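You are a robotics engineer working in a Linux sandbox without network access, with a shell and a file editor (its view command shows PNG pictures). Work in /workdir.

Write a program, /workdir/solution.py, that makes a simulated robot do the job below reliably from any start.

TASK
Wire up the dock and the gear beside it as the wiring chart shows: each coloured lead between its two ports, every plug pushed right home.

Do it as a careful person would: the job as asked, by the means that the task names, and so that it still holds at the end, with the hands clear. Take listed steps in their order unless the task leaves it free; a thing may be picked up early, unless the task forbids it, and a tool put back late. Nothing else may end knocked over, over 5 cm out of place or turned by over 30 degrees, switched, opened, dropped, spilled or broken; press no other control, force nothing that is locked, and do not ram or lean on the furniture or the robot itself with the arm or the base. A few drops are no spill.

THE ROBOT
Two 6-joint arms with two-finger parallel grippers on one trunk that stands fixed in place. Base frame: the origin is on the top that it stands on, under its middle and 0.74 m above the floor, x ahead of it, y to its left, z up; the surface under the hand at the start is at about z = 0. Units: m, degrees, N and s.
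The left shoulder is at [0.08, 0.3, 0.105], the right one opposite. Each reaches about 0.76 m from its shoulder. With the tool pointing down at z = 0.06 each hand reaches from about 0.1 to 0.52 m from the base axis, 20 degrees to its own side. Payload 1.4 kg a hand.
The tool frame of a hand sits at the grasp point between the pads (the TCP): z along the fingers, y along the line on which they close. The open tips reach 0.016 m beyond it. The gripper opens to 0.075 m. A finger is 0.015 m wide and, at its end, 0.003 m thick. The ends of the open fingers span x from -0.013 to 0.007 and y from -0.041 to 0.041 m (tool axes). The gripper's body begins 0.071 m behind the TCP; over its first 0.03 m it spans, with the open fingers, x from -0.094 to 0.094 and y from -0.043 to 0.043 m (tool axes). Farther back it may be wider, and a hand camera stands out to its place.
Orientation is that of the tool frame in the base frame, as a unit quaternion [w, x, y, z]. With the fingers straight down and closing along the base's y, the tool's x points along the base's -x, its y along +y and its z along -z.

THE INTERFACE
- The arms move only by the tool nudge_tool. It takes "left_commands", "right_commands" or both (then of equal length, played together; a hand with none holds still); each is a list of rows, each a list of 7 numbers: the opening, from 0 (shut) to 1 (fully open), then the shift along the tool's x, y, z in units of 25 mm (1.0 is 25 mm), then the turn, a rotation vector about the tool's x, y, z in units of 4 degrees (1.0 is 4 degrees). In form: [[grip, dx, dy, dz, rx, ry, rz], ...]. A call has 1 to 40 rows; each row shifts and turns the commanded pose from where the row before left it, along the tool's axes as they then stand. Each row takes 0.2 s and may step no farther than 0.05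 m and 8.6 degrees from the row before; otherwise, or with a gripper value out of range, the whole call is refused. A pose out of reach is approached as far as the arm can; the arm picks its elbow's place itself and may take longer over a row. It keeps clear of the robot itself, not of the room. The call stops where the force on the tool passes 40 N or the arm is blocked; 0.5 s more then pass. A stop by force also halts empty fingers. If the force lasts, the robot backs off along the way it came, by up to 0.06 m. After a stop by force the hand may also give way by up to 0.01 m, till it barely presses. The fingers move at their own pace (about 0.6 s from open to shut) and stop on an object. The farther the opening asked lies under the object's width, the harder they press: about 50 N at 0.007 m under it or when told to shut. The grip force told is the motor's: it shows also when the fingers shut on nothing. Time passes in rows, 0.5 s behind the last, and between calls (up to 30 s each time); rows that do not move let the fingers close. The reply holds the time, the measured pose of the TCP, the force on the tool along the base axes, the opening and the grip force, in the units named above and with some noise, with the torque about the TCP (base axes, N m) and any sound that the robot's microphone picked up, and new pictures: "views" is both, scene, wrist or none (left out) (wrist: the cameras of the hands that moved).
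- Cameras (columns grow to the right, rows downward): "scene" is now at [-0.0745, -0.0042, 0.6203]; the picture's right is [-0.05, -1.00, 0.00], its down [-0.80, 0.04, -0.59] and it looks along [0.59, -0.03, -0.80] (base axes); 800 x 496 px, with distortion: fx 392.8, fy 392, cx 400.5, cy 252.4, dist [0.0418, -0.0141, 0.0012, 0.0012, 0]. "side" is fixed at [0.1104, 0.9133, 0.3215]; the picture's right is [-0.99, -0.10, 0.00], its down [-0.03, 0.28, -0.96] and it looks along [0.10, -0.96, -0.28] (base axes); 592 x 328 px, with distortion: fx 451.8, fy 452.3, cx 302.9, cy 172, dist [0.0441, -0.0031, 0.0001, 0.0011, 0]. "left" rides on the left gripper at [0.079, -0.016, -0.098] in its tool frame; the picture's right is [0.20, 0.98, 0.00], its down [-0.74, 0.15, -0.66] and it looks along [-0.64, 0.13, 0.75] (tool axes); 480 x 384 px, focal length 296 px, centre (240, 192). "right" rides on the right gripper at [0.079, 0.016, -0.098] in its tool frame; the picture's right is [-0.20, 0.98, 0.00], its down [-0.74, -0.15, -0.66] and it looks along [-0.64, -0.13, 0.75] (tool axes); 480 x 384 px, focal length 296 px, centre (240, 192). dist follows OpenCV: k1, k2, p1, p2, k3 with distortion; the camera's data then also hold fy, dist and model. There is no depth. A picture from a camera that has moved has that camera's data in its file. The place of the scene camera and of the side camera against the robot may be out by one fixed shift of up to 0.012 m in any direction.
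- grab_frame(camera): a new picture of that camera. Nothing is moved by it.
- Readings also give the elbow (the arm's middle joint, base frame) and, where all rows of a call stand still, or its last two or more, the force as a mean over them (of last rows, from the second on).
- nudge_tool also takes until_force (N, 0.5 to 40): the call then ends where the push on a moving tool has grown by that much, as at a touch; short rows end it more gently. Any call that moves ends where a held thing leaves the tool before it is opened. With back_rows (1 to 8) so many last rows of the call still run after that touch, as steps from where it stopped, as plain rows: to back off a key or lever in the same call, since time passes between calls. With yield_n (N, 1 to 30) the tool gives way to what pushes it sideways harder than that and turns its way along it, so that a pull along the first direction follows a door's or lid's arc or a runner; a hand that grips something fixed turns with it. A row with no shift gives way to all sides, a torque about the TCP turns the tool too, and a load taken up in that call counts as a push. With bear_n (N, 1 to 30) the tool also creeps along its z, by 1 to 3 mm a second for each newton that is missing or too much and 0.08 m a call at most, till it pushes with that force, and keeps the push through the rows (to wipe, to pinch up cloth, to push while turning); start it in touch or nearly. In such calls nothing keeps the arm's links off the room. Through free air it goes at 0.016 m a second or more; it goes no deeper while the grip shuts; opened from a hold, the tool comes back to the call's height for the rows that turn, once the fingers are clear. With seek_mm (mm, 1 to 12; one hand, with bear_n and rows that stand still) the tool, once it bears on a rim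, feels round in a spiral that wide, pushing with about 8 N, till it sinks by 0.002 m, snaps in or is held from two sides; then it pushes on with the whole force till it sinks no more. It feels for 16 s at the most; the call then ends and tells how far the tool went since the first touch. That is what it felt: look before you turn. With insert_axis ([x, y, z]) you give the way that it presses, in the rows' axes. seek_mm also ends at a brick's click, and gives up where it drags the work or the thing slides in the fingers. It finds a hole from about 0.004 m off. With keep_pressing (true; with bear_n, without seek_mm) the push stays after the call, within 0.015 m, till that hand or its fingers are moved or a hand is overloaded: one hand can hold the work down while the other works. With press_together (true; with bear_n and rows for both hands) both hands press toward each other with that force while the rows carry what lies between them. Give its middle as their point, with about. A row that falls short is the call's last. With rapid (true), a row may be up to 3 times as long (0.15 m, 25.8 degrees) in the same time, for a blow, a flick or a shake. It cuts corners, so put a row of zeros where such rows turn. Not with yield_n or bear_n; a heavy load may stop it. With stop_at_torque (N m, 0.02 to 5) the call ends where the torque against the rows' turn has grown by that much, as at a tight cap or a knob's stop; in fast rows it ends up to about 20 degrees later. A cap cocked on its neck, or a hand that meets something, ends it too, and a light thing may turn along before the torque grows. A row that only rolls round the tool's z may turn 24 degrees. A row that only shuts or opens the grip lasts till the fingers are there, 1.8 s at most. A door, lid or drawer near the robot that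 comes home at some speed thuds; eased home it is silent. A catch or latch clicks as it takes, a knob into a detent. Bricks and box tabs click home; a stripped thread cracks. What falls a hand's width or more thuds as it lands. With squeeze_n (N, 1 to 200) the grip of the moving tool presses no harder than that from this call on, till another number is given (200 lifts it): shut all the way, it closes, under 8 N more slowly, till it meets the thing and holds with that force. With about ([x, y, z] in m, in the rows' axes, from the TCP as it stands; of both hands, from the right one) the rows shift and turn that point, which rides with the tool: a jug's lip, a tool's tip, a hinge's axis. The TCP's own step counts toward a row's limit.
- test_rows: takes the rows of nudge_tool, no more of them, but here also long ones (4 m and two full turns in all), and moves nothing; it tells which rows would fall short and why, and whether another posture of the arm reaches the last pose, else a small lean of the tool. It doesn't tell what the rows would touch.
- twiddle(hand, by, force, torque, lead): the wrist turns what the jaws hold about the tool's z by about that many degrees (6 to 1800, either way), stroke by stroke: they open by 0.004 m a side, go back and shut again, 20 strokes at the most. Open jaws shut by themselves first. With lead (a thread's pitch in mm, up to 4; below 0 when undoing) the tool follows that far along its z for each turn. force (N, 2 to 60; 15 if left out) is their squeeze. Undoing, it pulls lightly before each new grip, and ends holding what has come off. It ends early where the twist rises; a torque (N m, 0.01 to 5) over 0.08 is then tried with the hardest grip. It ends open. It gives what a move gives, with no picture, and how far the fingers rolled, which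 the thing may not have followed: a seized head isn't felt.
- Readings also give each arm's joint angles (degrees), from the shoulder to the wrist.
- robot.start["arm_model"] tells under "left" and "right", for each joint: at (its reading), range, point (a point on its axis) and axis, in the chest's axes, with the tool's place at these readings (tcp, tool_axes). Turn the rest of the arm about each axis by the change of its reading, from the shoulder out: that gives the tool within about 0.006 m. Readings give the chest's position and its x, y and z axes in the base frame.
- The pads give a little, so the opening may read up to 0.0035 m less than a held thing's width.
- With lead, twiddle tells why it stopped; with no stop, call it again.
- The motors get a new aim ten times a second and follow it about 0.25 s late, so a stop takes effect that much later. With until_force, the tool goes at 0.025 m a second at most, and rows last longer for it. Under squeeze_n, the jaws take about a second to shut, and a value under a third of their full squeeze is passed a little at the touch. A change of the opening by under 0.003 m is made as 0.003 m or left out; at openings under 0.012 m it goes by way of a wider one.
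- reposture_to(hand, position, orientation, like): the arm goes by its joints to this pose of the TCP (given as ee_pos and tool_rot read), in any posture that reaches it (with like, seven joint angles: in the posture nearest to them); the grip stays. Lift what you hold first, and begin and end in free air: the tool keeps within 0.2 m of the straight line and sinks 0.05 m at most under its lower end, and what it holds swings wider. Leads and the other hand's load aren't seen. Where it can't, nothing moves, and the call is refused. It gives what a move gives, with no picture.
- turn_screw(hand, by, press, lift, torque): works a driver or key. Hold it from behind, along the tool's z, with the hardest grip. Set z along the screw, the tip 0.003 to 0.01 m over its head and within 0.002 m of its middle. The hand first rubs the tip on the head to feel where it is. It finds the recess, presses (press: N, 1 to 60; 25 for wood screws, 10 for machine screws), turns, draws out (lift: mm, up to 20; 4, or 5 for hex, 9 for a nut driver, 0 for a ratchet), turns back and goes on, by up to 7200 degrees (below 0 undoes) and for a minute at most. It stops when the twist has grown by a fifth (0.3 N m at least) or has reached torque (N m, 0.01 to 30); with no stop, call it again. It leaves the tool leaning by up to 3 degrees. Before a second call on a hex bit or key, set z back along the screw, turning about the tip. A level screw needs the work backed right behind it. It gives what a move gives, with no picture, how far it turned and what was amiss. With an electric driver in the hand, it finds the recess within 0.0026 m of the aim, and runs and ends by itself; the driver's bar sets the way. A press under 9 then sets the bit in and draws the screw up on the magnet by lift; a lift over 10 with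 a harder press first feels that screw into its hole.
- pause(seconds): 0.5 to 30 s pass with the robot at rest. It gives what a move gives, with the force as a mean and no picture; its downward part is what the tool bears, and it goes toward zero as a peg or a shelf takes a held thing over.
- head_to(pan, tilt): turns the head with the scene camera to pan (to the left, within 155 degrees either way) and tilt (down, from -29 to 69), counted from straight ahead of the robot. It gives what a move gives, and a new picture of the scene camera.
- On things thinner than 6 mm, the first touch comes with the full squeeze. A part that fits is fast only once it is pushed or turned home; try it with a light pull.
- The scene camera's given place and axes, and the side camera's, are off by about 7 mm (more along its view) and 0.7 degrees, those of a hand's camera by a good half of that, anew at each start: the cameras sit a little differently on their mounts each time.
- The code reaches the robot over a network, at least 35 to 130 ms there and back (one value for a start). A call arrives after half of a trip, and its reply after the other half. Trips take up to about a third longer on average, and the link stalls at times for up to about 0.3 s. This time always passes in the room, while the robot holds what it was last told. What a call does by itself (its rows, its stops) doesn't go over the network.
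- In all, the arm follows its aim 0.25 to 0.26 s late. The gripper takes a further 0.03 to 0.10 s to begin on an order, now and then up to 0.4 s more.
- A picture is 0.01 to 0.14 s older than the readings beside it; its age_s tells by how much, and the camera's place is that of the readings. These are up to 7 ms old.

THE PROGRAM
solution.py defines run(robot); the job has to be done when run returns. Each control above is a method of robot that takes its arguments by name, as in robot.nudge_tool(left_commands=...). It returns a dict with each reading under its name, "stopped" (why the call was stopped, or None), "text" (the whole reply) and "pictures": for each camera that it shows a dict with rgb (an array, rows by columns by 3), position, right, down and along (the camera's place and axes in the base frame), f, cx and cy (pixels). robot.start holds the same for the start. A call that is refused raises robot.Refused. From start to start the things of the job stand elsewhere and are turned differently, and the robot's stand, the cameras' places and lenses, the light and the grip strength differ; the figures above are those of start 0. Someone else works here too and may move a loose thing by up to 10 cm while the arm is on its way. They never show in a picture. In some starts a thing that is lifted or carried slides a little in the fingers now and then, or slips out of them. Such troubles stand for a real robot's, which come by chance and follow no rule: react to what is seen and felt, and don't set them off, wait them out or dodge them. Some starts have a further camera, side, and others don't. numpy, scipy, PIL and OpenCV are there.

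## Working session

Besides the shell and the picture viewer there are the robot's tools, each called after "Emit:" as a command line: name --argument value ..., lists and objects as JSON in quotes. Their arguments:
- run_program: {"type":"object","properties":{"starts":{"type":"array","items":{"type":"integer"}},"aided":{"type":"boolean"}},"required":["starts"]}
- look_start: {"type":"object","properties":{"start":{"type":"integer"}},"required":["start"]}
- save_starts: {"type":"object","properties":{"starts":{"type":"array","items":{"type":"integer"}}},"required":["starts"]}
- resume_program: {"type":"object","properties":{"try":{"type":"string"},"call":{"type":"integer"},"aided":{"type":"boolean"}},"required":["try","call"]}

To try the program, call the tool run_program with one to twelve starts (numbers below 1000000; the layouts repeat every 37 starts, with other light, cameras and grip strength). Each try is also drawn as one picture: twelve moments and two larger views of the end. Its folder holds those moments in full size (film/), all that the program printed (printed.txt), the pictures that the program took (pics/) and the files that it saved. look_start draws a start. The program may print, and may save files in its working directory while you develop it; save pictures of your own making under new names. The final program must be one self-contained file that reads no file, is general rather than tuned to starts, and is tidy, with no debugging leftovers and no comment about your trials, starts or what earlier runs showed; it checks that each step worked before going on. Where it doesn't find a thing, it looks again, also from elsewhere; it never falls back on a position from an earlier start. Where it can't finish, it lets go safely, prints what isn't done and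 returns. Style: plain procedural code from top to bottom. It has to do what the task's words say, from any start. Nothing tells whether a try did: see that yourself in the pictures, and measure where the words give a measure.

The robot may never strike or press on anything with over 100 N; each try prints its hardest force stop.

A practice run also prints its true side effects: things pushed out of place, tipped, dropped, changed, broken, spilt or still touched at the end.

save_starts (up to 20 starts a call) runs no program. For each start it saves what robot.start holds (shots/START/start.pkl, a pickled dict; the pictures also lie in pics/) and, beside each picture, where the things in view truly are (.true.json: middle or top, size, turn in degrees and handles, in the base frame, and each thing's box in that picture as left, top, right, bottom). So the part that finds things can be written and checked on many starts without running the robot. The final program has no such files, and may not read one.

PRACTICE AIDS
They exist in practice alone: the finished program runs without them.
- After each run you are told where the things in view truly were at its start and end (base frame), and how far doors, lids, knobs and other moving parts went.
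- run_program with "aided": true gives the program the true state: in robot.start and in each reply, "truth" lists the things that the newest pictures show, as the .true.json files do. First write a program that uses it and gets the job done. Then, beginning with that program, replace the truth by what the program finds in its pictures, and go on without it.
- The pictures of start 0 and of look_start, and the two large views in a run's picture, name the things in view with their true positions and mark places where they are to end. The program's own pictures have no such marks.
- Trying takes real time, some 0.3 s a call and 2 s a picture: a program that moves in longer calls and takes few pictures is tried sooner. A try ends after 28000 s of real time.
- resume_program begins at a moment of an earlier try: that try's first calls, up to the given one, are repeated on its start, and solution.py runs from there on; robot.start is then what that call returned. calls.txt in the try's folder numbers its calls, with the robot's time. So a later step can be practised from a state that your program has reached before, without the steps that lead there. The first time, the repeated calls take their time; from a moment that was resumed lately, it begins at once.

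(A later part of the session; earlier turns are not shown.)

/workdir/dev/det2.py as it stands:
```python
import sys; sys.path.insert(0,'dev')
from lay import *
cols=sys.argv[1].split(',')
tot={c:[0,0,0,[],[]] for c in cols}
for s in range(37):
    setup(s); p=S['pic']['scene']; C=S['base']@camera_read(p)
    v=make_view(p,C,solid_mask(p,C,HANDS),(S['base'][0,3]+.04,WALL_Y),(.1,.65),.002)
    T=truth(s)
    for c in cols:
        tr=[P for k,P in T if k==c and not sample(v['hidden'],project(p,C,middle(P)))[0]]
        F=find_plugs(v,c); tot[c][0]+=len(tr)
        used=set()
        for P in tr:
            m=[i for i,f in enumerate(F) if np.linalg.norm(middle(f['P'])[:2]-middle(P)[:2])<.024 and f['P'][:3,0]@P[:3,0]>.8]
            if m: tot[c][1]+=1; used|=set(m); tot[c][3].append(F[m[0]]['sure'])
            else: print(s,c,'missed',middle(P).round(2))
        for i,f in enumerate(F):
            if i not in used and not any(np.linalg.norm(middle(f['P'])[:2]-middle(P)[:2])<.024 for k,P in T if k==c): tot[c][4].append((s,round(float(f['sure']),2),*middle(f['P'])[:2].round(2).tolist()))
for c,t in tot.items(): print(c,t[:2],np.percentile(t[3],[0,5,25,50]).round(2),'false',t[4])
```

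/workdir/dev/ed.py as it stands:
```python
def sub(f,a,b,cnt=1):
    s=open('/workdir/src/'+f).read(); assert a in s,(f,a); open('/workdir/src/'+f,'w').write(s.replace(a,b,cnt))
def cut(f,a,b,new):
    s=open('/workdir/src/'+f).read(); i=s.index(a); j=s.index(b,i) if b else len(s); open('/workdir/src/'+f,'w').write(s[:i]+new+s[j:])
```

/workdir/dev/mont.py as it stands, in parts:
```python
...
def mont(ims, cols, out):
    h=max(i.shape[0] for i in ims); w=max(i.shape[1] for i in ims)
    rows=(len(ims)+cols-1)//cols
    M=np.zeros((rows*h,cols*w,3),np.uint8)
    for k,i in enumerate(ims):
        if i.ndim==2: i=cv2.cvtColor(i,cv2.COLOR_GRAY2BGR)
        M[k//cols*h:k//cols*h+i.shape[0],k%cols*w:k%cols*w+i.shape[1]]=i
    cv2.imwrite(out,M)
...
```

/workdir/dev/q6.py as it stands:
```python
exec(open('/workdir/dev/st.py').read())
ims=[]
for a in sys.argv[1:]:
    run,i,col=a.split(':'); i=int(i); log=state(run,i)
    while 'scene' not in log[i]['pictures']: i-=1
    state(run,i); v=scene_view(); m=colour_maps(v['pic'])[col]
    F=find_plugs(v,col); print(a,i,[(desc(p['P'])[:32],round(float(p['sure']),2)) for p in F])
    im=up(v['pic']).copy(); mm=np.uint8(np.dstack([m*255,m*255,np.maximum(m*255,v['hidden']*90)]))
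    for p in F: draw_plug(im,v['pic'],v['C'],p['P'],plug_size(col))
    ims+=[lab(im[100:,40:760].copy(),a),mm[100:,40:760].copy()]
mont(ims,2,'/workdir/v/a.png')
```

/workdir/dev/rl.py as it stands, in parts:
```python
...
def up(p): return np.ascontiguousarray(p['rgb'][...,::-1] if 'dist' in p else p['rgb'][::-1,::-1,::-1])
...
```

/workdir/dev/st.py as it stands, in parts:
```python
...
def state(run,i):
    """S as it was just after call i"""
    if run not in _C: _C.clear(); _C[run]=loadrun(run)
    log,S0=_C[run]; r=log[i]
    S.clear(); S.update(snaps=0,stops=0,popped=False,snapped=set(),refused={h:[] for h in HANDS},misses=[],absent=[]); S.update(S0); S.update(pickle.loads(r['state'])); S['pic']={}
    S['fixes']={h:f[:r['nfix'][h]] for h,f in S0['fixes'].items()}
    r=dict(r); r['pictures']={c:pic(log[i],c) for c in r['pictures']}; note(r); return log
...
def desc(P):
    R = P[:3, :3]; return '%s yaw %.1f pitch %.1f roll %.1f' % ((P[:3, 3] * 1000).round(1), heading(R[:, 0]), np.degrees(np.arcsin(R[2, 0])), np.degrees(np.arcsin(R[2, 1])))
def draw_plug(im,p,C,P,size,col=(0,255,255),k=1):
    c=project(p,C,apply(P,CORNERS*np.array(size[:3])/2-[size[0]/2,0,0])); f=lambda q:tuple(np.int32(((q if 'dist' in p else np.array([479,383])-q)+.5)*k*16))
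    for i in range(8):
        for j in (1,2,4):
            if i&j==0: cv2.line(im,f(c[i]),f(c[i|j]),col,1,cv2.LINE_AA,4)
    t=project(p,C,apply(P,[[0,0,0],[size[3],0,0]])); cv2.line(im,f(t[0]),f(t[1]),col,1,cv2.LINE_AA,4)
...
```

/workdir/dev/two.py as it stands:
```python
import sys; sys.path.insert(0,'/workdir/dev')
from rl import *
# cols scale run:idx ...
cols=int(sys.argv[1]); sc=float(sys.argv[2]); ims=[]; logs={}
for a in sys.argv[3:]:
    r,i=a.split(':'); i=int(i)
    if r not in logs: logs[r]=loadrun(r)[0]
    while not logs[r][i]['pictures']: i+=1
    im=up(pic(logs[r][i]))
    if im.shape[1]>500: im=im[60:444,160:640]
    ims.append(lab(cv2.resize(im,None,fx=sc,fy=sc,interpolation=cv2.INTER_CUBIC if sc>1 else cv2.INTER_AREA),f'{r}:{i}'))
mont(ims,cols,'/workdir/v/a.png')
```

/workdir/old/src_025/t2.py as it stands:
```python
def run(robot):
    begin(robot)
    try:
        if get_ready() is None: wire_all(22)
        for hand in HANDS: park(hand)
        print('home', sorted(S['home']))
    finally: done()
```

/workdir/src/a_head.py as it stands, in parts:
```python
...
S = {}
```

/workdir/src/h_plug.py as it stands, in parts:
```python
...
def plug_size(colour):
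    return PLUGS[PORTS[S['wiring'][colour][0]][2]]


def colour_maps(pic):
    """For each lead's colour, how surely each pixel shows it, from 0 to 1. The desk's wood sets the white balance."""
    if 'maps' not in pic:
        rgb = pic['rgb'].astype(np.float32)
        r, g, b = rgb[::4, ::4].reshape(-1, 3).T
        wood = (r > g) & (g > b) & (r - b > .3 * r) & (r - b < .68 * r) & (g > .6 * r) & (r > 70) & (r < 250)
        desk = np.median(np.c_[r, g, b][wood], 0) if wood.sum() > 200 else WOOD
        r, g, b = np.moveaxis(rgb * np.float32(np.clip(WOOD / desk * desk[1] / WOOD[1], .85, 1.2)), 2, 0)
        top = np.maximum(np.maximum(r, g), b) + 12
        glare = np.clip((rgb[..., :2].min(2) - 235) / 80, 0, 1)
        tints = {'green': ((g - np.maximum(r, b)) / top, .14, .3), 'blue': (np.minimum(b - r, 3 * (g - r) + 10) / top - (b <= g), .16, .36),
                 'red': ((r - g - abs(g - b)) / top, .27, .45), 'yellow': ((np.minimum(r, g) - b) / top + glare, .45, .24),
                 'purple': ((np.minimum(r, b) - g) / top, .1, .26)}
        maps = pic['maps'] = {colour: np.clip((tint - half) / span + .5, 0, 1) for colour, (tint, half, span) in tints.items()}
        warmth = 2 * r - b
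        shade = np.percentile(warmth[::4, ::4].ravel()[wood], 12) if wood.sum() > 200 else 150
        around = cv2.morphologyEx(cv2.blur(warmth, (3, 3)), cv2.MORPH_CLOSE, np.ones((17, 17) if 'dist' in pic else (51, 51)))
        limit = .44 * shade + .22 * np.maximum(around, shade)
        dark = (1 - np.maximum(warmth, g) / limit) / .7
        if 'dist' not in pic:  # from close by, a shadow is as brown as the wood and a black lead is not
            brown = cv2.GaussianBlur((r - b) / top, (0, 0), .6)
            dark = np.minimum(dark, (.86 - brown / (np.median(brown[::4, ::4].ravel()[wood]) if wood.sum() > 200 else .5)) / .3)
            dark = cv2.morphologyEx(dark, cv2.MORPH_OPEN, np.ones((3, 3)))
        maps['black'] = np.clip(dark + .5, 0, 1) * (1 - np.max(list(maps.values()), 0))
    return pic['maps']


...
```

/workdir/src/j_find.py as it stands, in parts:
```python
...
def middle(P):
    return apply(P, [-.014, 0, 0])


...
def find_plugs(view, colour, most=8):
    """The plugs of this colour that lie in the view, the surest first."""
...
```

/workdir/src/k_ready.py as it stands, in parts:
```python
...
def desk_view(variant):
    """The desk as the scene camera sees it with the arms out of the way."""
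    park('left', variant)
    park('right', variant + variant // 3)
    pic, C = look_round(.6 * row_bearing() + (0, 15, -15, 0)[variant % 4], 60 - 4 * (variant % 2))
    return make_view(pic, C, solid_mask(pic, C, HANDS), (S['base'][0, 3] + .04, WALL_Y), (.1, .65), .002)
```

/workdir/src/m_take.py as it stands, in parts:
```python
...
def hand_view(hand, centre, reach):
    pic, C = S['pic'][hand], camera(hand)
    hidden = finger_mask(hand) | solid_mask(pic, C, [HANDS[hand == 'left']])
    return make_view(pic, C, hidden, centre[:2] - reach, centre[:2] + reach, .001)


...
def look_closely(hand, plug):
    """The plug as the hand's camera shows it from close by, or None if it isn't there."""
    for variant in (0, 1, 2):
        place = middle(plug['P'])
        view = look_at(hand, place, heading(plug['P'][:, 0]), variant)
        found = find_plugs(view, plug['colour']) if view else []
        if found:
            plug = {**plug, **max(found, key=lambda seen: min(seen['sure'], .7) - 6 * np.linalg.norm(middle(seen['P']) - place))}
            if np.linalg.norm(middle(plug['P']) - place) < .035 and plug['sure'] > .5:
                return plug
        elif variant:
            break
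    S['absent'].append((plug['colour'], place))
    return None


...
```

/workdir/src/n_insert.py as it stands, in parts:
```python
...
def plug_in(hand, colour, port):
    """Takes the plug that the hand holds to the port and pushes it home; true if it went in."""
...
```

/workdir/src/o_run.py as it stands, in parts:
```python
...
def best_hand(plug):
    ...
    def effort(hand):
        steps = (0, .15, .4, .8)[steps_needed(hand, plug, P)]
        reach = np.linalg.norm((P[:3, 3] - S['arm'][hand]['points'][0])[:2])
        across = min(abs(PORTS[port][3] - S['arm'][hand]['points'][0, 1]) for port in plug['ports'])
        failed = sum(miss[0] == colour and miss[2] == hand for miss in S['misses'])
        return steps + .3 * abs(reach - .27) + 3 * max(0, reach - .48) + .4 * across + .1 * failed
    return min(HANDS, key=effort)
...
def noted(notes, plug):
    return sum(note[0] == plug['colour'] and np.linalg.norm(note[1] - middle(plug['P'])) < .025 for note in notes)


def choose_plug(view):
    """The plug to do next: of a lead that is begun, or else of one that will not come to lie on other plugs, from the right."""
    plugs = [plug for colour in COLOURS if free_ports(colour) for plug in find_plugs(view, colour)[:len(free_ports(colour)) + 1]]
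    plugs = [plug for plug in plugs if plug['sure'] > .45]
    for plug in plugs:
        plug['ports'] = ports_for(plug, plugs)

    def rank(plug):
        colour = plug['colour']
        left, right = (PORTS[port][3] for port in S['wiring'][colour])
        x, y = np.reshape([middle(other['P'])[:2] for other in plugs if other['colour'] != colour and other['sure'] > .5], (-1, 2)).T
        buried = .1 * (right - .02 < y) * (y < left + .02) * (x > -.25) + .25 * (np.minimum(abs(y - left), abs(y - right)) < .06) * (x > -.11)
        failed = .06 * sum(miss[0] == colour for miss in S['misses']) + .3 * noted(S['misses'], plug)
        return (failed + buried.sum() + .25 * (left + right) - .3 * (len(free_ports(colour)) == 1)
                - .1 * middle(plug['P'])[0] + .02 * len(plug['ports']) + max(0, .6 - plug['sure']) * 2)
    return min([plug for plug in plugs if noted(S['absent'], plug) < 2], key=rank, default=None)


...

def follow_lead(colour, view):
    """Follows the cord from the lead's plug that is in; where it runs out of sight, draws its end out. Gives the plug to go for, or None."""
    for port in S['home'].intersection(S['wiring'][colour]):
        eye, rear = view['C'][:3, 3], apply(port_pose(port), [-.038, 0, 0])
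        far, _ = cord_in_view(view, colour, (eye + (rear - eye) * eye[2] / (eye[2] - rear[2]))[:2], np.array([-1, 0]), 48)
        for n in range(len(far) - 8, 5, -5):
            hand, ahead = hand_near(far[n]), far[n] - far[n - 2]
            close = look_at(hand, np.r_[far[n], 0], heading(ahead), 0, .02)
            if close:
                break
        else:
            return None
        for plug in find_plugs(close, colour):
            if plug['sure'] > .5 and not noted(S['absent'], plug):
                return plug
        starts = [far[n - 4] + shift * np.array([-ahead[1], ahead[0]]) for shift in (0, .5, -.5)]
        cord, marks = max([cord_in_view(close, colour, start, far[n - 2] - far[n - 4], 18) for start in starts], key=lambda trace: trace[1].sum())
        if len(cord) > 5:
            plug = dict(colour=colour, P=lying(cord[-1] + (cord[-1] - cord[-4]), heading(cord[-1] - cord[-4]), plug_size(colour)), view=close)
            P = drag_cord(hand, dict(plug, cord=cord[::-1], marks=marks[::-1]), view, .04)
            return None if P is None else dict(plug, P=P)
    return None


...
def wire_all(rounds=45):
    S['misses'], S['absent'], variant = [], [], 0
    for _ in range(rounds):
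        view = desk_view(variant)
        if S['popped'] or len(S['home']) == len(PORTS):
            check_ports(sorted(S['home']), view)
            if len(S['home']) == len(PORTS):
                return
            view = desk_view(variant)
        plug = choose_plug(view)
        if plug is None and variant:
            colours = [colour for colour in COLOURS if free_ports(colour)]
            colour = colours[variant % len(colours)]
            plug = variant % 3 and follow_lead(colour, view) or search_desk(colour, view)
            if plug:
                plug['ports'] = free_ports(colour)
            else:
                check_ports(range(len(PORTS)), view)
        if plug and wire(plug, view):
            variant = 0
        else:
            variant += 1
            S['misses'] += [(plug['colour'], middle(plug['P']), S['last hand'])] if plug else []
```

```bash
cd /workdir; python3 dev/det2.py blue,green,purple,red,yellow | cut -c1-300; python3 - <<'EOF'
exec(open('/workdir/dev/ed.py').read())
sub('h_plug.py','''        warmth = 2 * r - b
''','''        if 'dist' in pic:  # from afar, blue and the wood's orange cancel out at a lead's edges
            maps['blue'] = np.clip(2.2 * cv2.GaussianBlur(maps['blue'], (0, 0), .8), 0, 1)
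        warmth = 2 * r - b
''')
EOF
python3 dev/det2.py blue | cut -c1-300;  python3 dev/q6.py 42_6:387:blue 42_20:660:blue
```

```text
11 blue missed [-0.08  0.4   0.01]
13 green missed [-0.03  0.27  0.01]
19 green missed [-0.1   0.32  0.01]
35 blue missed [-0.27  0.34  0.01]
35 green missed [-0.17  0.39  0.01]
35 red missed [-0.05 -0.01  0.01]
36 green missed [-0.02  0.42  0.01]
36 green missed [0.03 0.41 0.01]
blue [48, 46] [0.35 0.4  0.6  0.69] false [(11, 0.78, -0.08, 0.38), (35, 0.74, -0.26, 0.37)]
green [64, 59] [0.53 0.62 0.82 0.91] false [(19, 0.83, -0.09, 0.34), (35, 0.91, -0.16, 0.42), (36, 0.93, -0.04, 0.4), (36, 0.93, 0.01, 0.39), (36, 0.4, -0.11, 0.29)]
purple [7, 7] [0.56 0.59 0.67 0.68] false [(0, 0.91, -0.11, -0.23), (0, 0.91, -0.06, -0.26), (1, 0.94, -0.17, -0.27), (1, 0.91, -0.22, -0.25), (2, 0.96, -0.15, -0.27), (2, 0.95, -0.1, -0.29), (3, 0.92, -0.03, -0.24), (3, 0.92, -0.08, -0.22), (4, 0.87, -0.06, -0.24), (4, 0.79, -0.11, -0.26), (5, 0.91
red [74, 73] [0.68 0.83 0.89 0.93] false [(22, 0.38, -0.18, -0.25), (27, 0.46, -0.03, -0.3), (27, 0.4, -0.05, -0.27), (35, 0.67, -0.04, 0.01)]
yellow [74, 74] [0.59 0.66 0.8  0.85] false [(36, 0.39, -0.41, 0.41)]
11 blue missed [-0.08  0.4   0.01]
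35 blue missed [-0.27  0.34  0.01]
blue [48, 46] [0.53 0.63 0.76 0.86] false [(11, 0.98, -0.08, 0.38), (11, 0.47, -0.13, 0.39), (35, 0.9, -0.26, 0.37), (35, 0.42, -0.21, 0.35)]
42_6:387:blue 387 [('[-164.1  407.     6. ] yaw 80.6 ', 0.66), ('[-115.4  394.     6. ] yaw 80.4 ', 0.62)]
42_20:660:blue 660 [('[-114.8  299.6    6. ] yaw 59.0 ', 0.62)]
```

```bash
cd /workdir; grep -v "peck\|feel\|sight\|push\|rear_rise\|look_at_port" runs/042_start7/dbg.txt | cut -c1-190 | awk '$1>150' | head -90
```

```text
151 look_closely right -> black [-287.3 -140.     6.5] yaw 118.0 pitch 0.0 roll 0.0 sure 0.96 clutter 0 t 241 
155 take right 0.0240 -> 0.0118 off [ 0.3 -0.6  0.4] F [ 1. -1.  1.] t 249 
158 carry right 0.0240 -> True  t 256 
162 take_in_two_grips right 0.0240 -> 0.0120 [-255.6  -84.3    6.5] yaw -18.0 pitch 0.0 roll 0.0 off [ 1.3 -0.4 -0.1] t 262 
206 plug_in right black 10 -> True  t 312 
211 choose_plug -> black [-388.6 -100.2    6.5] yaw 135.5 pitch 0.0 roll 0.0 sure 0.80 [6] t 319 
214 look_closely left -> None None t 329 
219 choose_plug -> yellow [-191.1  -53.     7. ] yaw 93.6 pitch 0.0 roll 0.0 sure 0.88 [8] t 343 
222 look_closely right -> yellow [-181.1  -57.1    7. ] yaw 97.5 pitch 0.0 roll 0.0 sure 1.02 clutter 7 t 354 
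226 take right 0.0270 -> 0.0149 off [-0.  -0.2  0.5] F [-2. -0.  4.] t 361 
248 plug_in right yellow 8 -> True  t 386 
253 choose_plug -> yellow [-245.9  -57.9    7. ] yaw 100.7 pitch 0.0 roll 0.0 sure 0.87 [5] t 394 
254 look_closely right -> yellow [-237.8  -59.8    7. ] yaw 100.3 pitch 0.0 roll 0.0 sure 0.94 clutter 39 t 399 
258 take right 0.0270 -> 0.0149 off [-0.6 -0.4 -1. ] F [ 0. -0.  2.] t 406 
261 carry right 0.0270 -> True  t 409 
265 take_in_two_grips right 0.0270 -> 0.0150 [-212.9  -78.     7. ] yaw 90.0 pitch 0.0 roll 0.0 off [0.3 1.7 0.4] t 415 
304 plug_in right yellow 5 -> True  t 456 
309 choose_plug -> red [-102.1   36.8    6. ] yaw 58.6 pitch 0.0 roll 0.0 sure 0.95 [7] t 464 
310 look_closely right -> red [-92.9  33.6   6. ] yaw 59.4 pitch 0.0 roll 0.0 sure 1.14 clutter 4 t 468 
314 take right 0.0290 -> 0.0168 off [ 0.3 -0.6  1.2] F [-5. -3.  3.] t 475 
340 plug_in right red 7 -> True  t 505 
345 choose_plug -> red [-143.5   69.9    6. ] yaw 59.4 pitch 0.0 roll 0.0 sure 0.97 [4] t 512 
346 look_closely right -> red [-134.2   67.1    6. ] yaw 59.9 pitch 0.0 roll 0.0 sure 1.15 clutter 0 t 517 
350 take right 0.0290 -> 0.0168 off [1.5 0.9 1.1] F [-4. -2.  5.] t 524 
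371 plug_in right red 4 -> True  t 547 
376 choose_plug -> black [-388.3 -100.1    6.5] yaw 134.9 pitch 0.0 roll 0.0 sure 0.80 [6] t 554 
379 look_closely left -> None None t 565 
384 choose_plug -> green [-47.6 255.8   6. ] yaw 93.0 pitch 0.0 roll 0.0 sure 0.93 [2] t 579 
387 look_closely left -> green [-37.5 253.2   6. ] yaw 95.2 pitch 0.0 roll 0.0 sure 1.10 clutter 0 t 591 
391 take left 0.0240 -> 0.0109 off [ 1.1 -0.4  0.3] F [-2.  2.  4.] t 597 
394 carry left 0.0240 -> True  t 600 
398 take_in_two_grips left 0.0240 -> 0.0110 [-76.6 289.3   6. ] yaw 72.0 pitch 0.0 roll 0.0 off [-1.4  1.5  0.1] t 606 
473 plug_in left green 2 -> False  t 700 
477 put_away left green -> None  t 705 
482 choose_plug -> green [-87.3 184.5   6. ] yaw 64.4 pitch 0.0 roll 0.0 sure 0.95 [2] t 712 
485 look_closely left -> green [-78.4 183.2   6. ] yaw 64.2 pitch 0.0 roll 0.0 sure 1.11 clutter 0 t 720 
489 take left 0.0230 -> 0.0107 off [1.  0.2 1.6] F [ 3. -5.  3.] t 726 
508 plug_in left green 2 -> True  t 748 
513 choose_plug -> green [-112.2  203.7    6. ] yaw 71.6 pitch 0.0 roll 0.0 sure 0.94 [0] t 756 
514 look_closely left -> green [-102.4  200.7    6. ] yaw 71.8 pitch 0.0 roll 0.0 sure 1.13 clutter 1 t 761 
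518 take left 0.0230 -> 0.0109 off [-0.7 -0.1 -0.8] F [ 3. -2.  5.] t 767 
521 carry left 0.0230 -> True  t 770 
525 take_in_two_grips left 0.0230 -> 0.0109 [-98.6 198.7   6. ] yaw 54.0 pitch 0.0 roll 0.0 off [-0.5  1.  -0.4] t 776 
548 plug_in left green 0 -> True  t 801 
553 choose_plug -> blue [-326.6  261.3    6. ] yaw 92.9 pitch 0.0 roll 0.0 sure 0.76 [1, 3] t 809 
554 look_closely right -> blue [-316.3  260.     6. ] yaw 93.3 pitch 0.0 roll 0.0 sure 1.12 clutter 0 t 816 
558 take right 0.0290 -> 0.0170 off [-0.2  1.2  1.9] F [-1. -3.  6.] t 825 
581 plug_in right blue 3 -> True  t 851 
586 choose_plug -> None None t 859 
591 choose_plug -> blue [-382.9  265.     6. ] yaw 106.7 pitch 0.0 roll 0.0 sure 0.91 [1] t 869 
594 look_closely right -> blue [-372.2  266.1    6. ] yaw 107.5 pitch 0.0 roll 0.0 sure 1.02 clutter 0 t 882 
598 take right 0.0290 -> 0.0168 off [0.8 1.4 1.9] F [ 0. -1.  6.] t 889 
618 plug_in right blue 1 -> True  t 913 
623 choose_plug -> None None t 923 
628 choose_plug -> None None t 933 
628 follow_lead black -> None  t 933 
650 look_closely right -> None None t 996 
659 look_closely right -> None None t 1022 
668 look_closely right -> None None t 1048 
670 look_closely right -> None None t 1055 
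674 look_closely right -> None None t 1071 
679 look_closely right -> None None t 1086 
691 look_closely right -> None None t 1120 
698 look_closely left -> None None t 1143 
703 look_closely right -> None None t 1159 
710 search_desk black -> None  t 1176 cpu 17.6
731 choose_plug -> None None t 1220 
734 follow_lead black -> None  t 1228 
770 look_closely right -> None None t 1319 
775 look_closely right -> None None t 1338 
786 look_closely right -> None None t 1377 
790 look_closely right -> None None t 1393 
793 look_closely right -> None None t 1402 
801 search_desk black -> None  t 1419 cpu 12.6
820 choose_plug -> None None t 1458 
842 look_closely right -> None None t 1522 
852 look_closely right -> black [-384.8 -310.5    6.5] yaw -97.5 pitch 0.0 roll 0.0 sure 0.52 clutter 0 t 1550 
852 search_desk black -> black [-384.8 -310.5    6.5] yaw -97.5 pitch 0.0 roll 0.0 sure 0.52  t 1550 cpu 7.9
855 look_closely right -> None None t 1558 
860 choose_plug -> None None t 1569 
867 take right 0.0150 -> 0.0000 off [1.2 0.9 1. ] F [-3.  2.  4.] t 1586 
869 drag_cord right 0.0400 -> [-197.7 -230.1    6.5] yaw 105.9 pitch 0.0 roll 0.0  t 1589 
869 follow_lead black -> black [-197.7 -230.1    6.5] yaw 105.9 pitch 0.0 roll 0.0 sure -1.00  t 1589 
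872 look_closely right -> None None t 1604 
877 choose_plug -> None None t 1612 
877 follow_lead black -> None  t 1612 
883 look_closely right -> None None t 1625 
888 look_closely left -> None None t 1640 
913 look_closely right -> None None t 1715 
918 look_closely right -> None None t 1725 
```

```bash
cd /workdir; rm -f v/a.png; python3 dev/two.py 3 1 42_7:211 42_7:212 42_7:214 42_7:377 42_7:379 42_7:628; grep -v "peck\|feel\|sight\|push\|rear_rise\|look_at_port" runs/042_start7/dbg.txt | cut -c1-150 | awk '$1>918' | head -30
```

```text
923 look_closely left -> None None t 1737 
930 look_closely right -> None None t 1759 
939 look_closely right -> None None t 1784 
951 search_desk black -> None  t 1820 cpu 12.9
968 choose_plug -> black [104.3 581.2   6.5] yaw -3.9 pitch 0.0 roll 0.0 sure 0.59 [6] t 1856 
972 look_closely left -> None None t 1866 
975 choose_plug -> None None t 1872 
982 take right 0.0150 -> 0.0022 off [-1.4  1.4  1.1] F [ 2. -2. 10.] t 1888 
986 drag_cord right 0.0400 -> [-144.5 -348.5    6.5] yaw 165.6 pitch 0.0 roll 0.0  t 1898 
986 follow_lead black -> black [-144.5 -348.5    6.5] yaw 165.6 pitch 0.0 roll 0.0 sure -1.00  t 1898 
988 look_closely right -> None None t 1905 
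993 choose_plug -> black [-301.5 -166.9    6.5] yaw 132.9 pitch 0.0 roll 0.0 sure 0.82 [6] t 1913 
996 look_closely right -> black [-293.4 -170.9    6.5] yaw 132.9 pitch 0.0 roll 0.0 sure 1.00 clutter 0 t 1923 
1000 take right 0.0255 -> 0.0130 off [ 0.1 -1.   2.6] F [-0.  3. 12.] t 1934 
1003 carry right 0.0255 -> True  t 1938 
1007 take_in_two_grips right 0.0255 -> 0.0120 [-188.9 -198.     6.5] yaw 90.0 pitch 0.0 roll 0.0 off [-9.3 -2.9  1.3] t 1943 
1037 plug_in right black 6 -> True  t 1980 
```

View /workdir/v/a.png

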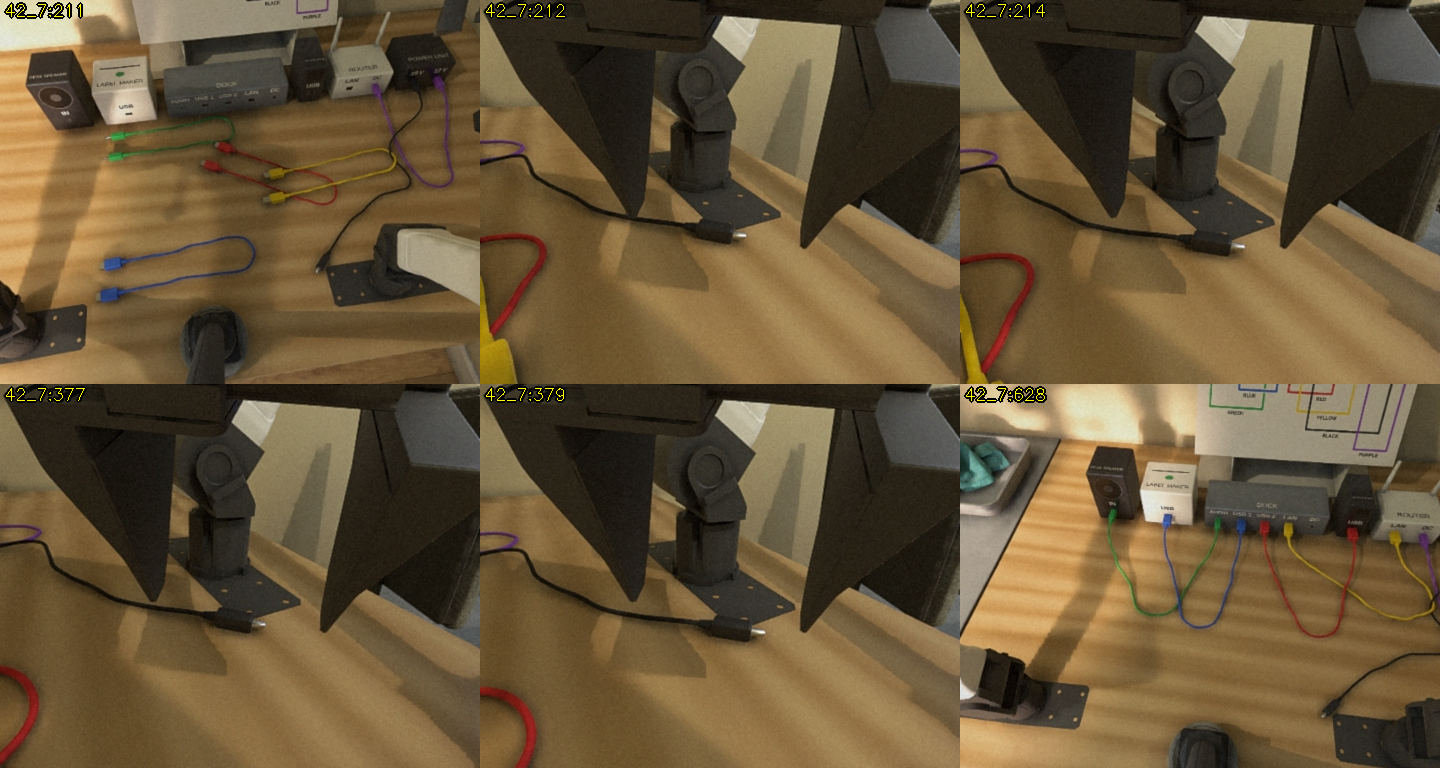

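```bash
cd /workdir; cat > dev/q7.py <<'EOF'
exec(open('/workdir/dev/st.py').read())
ims=[]
for a in sys.argv[1:]:
    run,i,col,x,y=a.split(':'); i=int(i); log=state(run,i)
    while not log[i]['pictures']: i-=1
    state(run,i); h=list(log[i]['pictures'])[0]; v=hand_view(h,np.array([float(x),float(y),0]),.12); m=colour_maps(v['pic'])[col]
    F=find_plugs(v,col); print(a,i,[(desc(p['P'])[:32],round(float(p['sure']),2)) for p in F])
    im=up(v['pic']).copy(); mm=np.uint8(np.dstack([m*255,m*255*~v['hidden'],np.maximum(m*255,v['hidden']*90)]))[::-1,::-1].copy()
    for p in F: draw_plug(im,v['pic'],v['C'],p['P'],plug_size(col))
    ims+=[lab(im,a),mm]
mont(ims,4,'/workdir/v/a.png')
EOF
rm -f v/a.png; python3 dev/q7.py 42_7:212:black:-.378:-.11 42_7:379:black:-.378:-.11; cat src/c_arm.py | head -40
```

```text
42_7:212:black:-.378:-.11 212 [('[-384.8 -115.6    6.5] yaw 140.3', 0.43)]
42_7:379:black:-.378:-.11 379 [('[-383.8 -112.8    6.5] yaw 140.4', 0.46)]


# ---------------------------------------------------------------- the arms' model
# The world frame stands on the desk under the dock's USB 2 port: x into the devices, y to the left.
# S['told'] holds each arm as the robot describes it, in the base frame; S['arm'] holds it as calibrated, in the world frame.

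JOINTS = [0, 1, 3, 4, 5, 6]


def load_arm(start, hand):
    m = start['arm_model'][hand]
    chest = frame(start['chest position'], np.array(start['chest axes'], float).T)
    axes = np.array(m['axis'], float)[JOINTS] @ chest[:3, :3].T
    u, _, v = np.linalg.svd(np.array(m['tool_axes'], float).T)
    return dict(at=np.radians(m['at'])[JOINTS], range=np.radians(m['range'])[JOINTS], axes=axes / np.linalg.norm(axes, axis=1)[:, None],
                points=apply(chest, np.array(m['point'], float)[JOINTS]), tool=chest @ frame(m['tcp'], u @ v))


def forward(arm, q):
    """The tool's pose, the joints' axes and a point on each."""
    R, p, axes, points = np.eye(3), np.zeros(3), np.empty((6, 3)), np.empty((6, 3))
    for i, angle in enumerate(q - arm['at']):
        axes[i], points[i] = R @ arm['axes'][i], R @ arm['points'][i] + p
        R = R @ rot(arm['axes'][i] * angle)
        p = points[i] - R @ arm['points'][i]
    return frame(p, R) @ arm['tool'], axes, points


def jacobian(axes, points, at):
    a, r = axes.T, (at - points).T
    return np.r_[a[[1, 2, 0]] * r[[2, 0, 1]] - a[[2, 0, 1]] * r[[1, 2, 0]], a]


def tool_at(hand, q):
    return forward(S['arm'][hand], q)[0]


def joints_for(hand, T, q=None, margin=4.):
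    """The joint readings that put the tool at T, or None where the arm can't reach it."""
    arm = S['arm'][hand]
```

View /workdir/v/a.png

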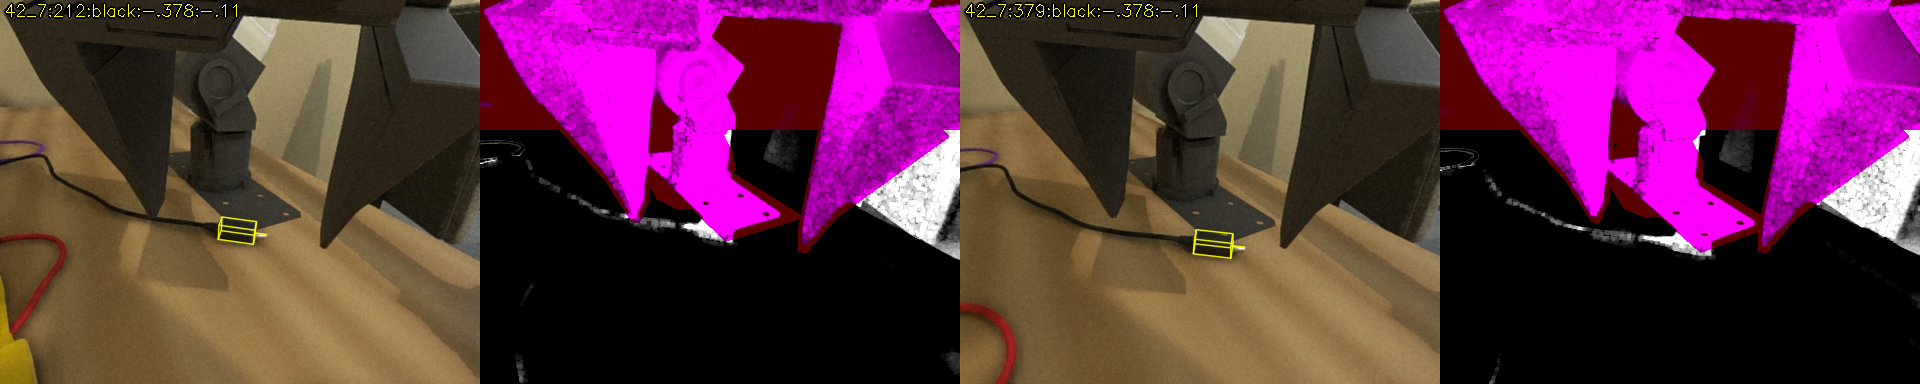

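```bash
cd /workdir; python3 - <<'EOF'
exec(open('/workdir/dev/ed.py').read())
sub('m_take.py','''    for variant in (0, 1, 2):
        place = middle(plug['P'])''','''    least = .4 if plug.get('sure', 0) > .7 else .5
    for variant in (0, 1, 2):
        place = middle(plug['P'])''')
sub('m_take.py',"< .035 and plug['sure'] > .5:","< .035 and plug['sure'] > least:")
sub('o_run.py','def follow_lead(colour, view):','def follow_lead(colour):')
sub('o_run.py','''    for port in S['home'].intersection(S['wiring'][colour]):
        eye, rear =''','''    for port in S['home'].intersection(S['wiring'][colour]):
        view = desk_view(0)
        eye, rear =''')
sub('o_run.py',"follow_lead(colour, view) or","follow_lead(colour) or")
sub('o_run.py',"if noted(S['absent'], plug) < 2], key=rank","if noted(S['absent'], plug) < (4 if plug['sure'] > .7 else 2)], key=rank")
sub('o_run.py',"3 * max(0, reach - .48) + .4 * across + .1 * failed","3 * max(0, reach - .48) + .4 * across + .1 * failed ** 2")
EOF
grep -c "plug_in.*True" runs/042_*/dbg.txt | tr '\n' ' '; grep "plug_in.*False" runs/042_*/dbg.txt runs/039_*/dbg.txt | cut -c1-90; W=200 ./lg 42_7 398 474 | cut -c1-200
```

```text
runs/042_start11/dbg.txt:12 runs/042_start12/dbg.txt:13 runs/042_start15/dbg.txt:12 runs/042_start17/dbg.txt:12 runs/042_start20/dbg.txt:13 runs/042_start30/dbg.txt:12 runs/042_start34/dbg.txt:12 runs/042_start35/dbg.txt:12 runs/042_start6/dbg.txt:12 runs/042_start7/dbg.txt:12 runs/042_start12/dbg.txt:420 plug_in right black 6 -> False  t 610 
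runs/042_start17/dbg.txt:519 plug_in left green 0 -> False  t 769 
runs/042_start30/dbg.txt:420 plug_in left green 2 -> False  t 627 
runs/042_start7/dbg.txt:473 plug_in left green 2 -> False  t 700 
runs/039_start21/dbg.txt:369 plug_in right yellow 8 -> False  t 556 
runs/039_start21/dbg.txt:523 plug_in right yellow 5 -> False  t 764 
runs/039_start21/dbg.txt:922 plug_in right black 10 -> False  t 1361 
runs/039_start21/dbg.txt:1147 plug_in left green 0 -> False  t 1695 
runs/039_start26/dbg.txt:1413 plug_in right black 10 -> False  t 2858 
runs/039_start30/dbg.txt:474 plug_in left green 2 -> False  t 694 
runs/039_start34/dbg.txt:190 plug_in right purple 11 -> False  t 274 
398 take_in_two_grips left 0.0240 -> 0.0110 [-76.6 289.3 6] yaw 72.0 off [-1.4 1.5 0.1]
401 rear_rise left green -> None tilt 45.2 tcp in plug [-26 0 11.4]
407 feel [-8.2 3.6 5.6] [0.2 4.2 12] [1.1 4.9 12.1] [1.9 5.3 12.9] [-1.1 3.9 13] True
411 peck 0.0 0.3 [-6.8 2.2 0.7] [-1.1 1.1 0.3] [-0.5 -1 -2.7] [0.8 0.2 -1.7] [-9 1 -1]
416 peck 0.0 -0.7 [-4.4 1.1 -0.6] [-1.8 1.1 0.2] [-0.6 0.8 -4] [0.6 2.6 -2.9] [-7 -2 0]
421 peck 0.0 1.3 [-4.8 -0.7 2.8] [-2.5 2.2 0.1] [-0.7 0.2 -0.9] [0.9 1.6 0.3] [-11 6 -2]
426 peck 0.0 -1.7 [-5.7 1.7 -2.6] [-1.1 0.4 -0.9] [-0.7 0.8 -3.7] [0.8 2.2 -2.3] [-5 -5 -0]
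431 peck 0.0 2.3 [-3.2 0.6 4.3] [-2.3 0.8 1.9] [-0.9 0.1 -1.4] [0.9 1.3 -0.1] [-10 1 1]
436 peck 1.1 0.3 [-5.4 0.9 -0.3] [-2.4 2.6 -0.1] [-0.4 1.5 -2.3] [0.9 2.6 -1.2] [-9 2 -1]
441 peck -1.1 0.3 [-5.3 -0.9 0.7] [-2 1.2 0.2] [-0.7 -1.4 -2] [0.7 -0.4 -0.8] [-5 -0 -2]
446 peck 0.0 -2.7 [-5.1 1.3 -1.9] [-2.3 0.4 -4.2] [-0.6 0.4 -4.4] [0.4 1.2 -3.4] [-6 -1 1]
451 peck 0.0 3.3 [-4.1 1.4 4.9] [-1.1 0.3 2.6] [-0.8 -0.2 2.1] [0.9 1.1 3.3] [-4 -6 0]
456 peck 1.1 -0.9 [-4.9 3.3 -0.8] [-1.9 1.6 -1] [-0.6 -0.5 -3.6] [0.9 0.8 -3.4] [-7 -2 4]
461 peck -1.1 -0.9 [-3.9 -0.6 0.3] [-2.5 -2.1 -1] [-0.7 -0.7 -3.2] [0.7 0.5 -2.6] [-5 -2 1]
466 peck 1.1 1.5 [-2.7 2.1 2.3] [-1.1 0.3 2.5] [-1.1 2 -0.7] [0.8 3.1 0.2] [-11 4 -0]
471 peck -1.1 1.5 [-4.7 1 1.5] [-1 -1.7 2.3] [-0.8 -1.5 -0] [0.8 -0.1 1.1] [-5 -4 2]
473 plug_in left green 2 -> False
```

```bash
cd /workdir; cat src/t2.py; cat an | head -40; ./mk t2.py; python3 -c "import ast;ast.parse(open('solution.py').read())"
```

```text
_run, _wire_all = run, wire_all
def wire_all(): _wire_all(24)
def run(robot):
    try: _run(robot)
    finally: done()
#!/usr/bin/env python3
# an RUN[_START] [from to]: one line for each plug, with only what was unusual
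import re,sys,glob
run=sys.argv[1]; lo,hi=map(int,sys.argv[2:4]) if len(sys.argv)>2 else (0,10**6)
for f in sorted(glob.glob(f'/workdir/runs/{int(run.split("_")[0]):03d}_start{run.split("_")[1] if "_" in run else "*"}/dbg.txt')):
    out=[]; cur=''; n=0; plain=0; odd=False
    def flush():
        global cur,odd,plain
        if cur and odd: out.append(cur)
        elif cur: plain+=1
        cur=''; odd=False
    for l in open(f):
        w=l.split(); i=int(w[0]) if w[0].lstrip('-').isdigit() else -1
        if not lo<=i<=hi: continue
        v=[list(map(float,x.split())) for x in re.findall(r'\[([-\d\. ]+)\]',l)]
        k=w[1]; res=l.split('->')[1].split()[0] if '->' in l else ''
        pos=lambda:'(%d,%d,%d)'%(v[0][0],v[0][1],float(l.split('yaw')[1].split()[0]))
        if k in('choose_plug','search_desk','follow_lead'):
            flush(); cur=f'{i} '+('SEARCH ' if k[0]=='s' else 'FOLLOW ' if k[0]=='f' else '')+(res if res=='None' else res+pos()); odd|=res=='None' or k[0]!='c'
        elif k=='look_closely':
            c=l.split('clutter')[1].split()[0] if 'clutter' in l else ''
            cur+=f' L{w[2][0]}{i}'+('-' if res=='None' else (pos() if odd else '')+('' if c=='0' else 'c'+c)); odd|=res=='None'
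        elif k=='take':
            cur+=' t'+(res[3:] if res!='None' else '-'); odd|=res=='None'
        elif k=='take_in_two_grips': cur+=' R'+(res[3:] if res!='None' else '-'); odd|=res=='None'
        elif k in('drag_cord','pass_on'): cur+=' '+k[:4].upper()+('-' if res=='None' else pos()); odd=True
        elif k=='rolled_pose': cur+=' ROLL'+l.split('roll ')[1].split()[0]; odd=True
        elif k=='peck': n+=1
        elif k=='feel':
            n=0
            if w[-1]=='False': cur+=f' NOFEEL{i}'; odd=True
        elif k=='push' and w[2]=='False' and len(v)>2: cur+=f' NOSNAP{i}[%.0f,%.0f,%.0f]'%tuple(v[-1]); odd=True
        elif k=='push_anew': cur+=' anew'+res[0]; odd=True
        elif k=='plug_in': cur+=f' in{w[2][0]}{w[4]}{res[0]}@{i}p{n}'; odd|=res=='False' or n>3; n=0
        elif k=='look_at_port':
            g=None if res=='None' else float(res)
            if g is None or g>.0018: cur+=f' ?{w[2]}='+(res if g is None or g>1 else '%.1f'%(g*1000)); odd=True
        elif k=='press_again': cur+=f' PRESS{w[2]}'; odd=True
        elif k=='>>':
            t='POP' if 'pop' in l else 'F40' if 'passed its limit' in l else 'BLOCK' if 'blocked' in l else 'LOST' if 'left the tool' in l else 'reach' if 'out of reach' in l else ' '.join(w[2:8])
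```

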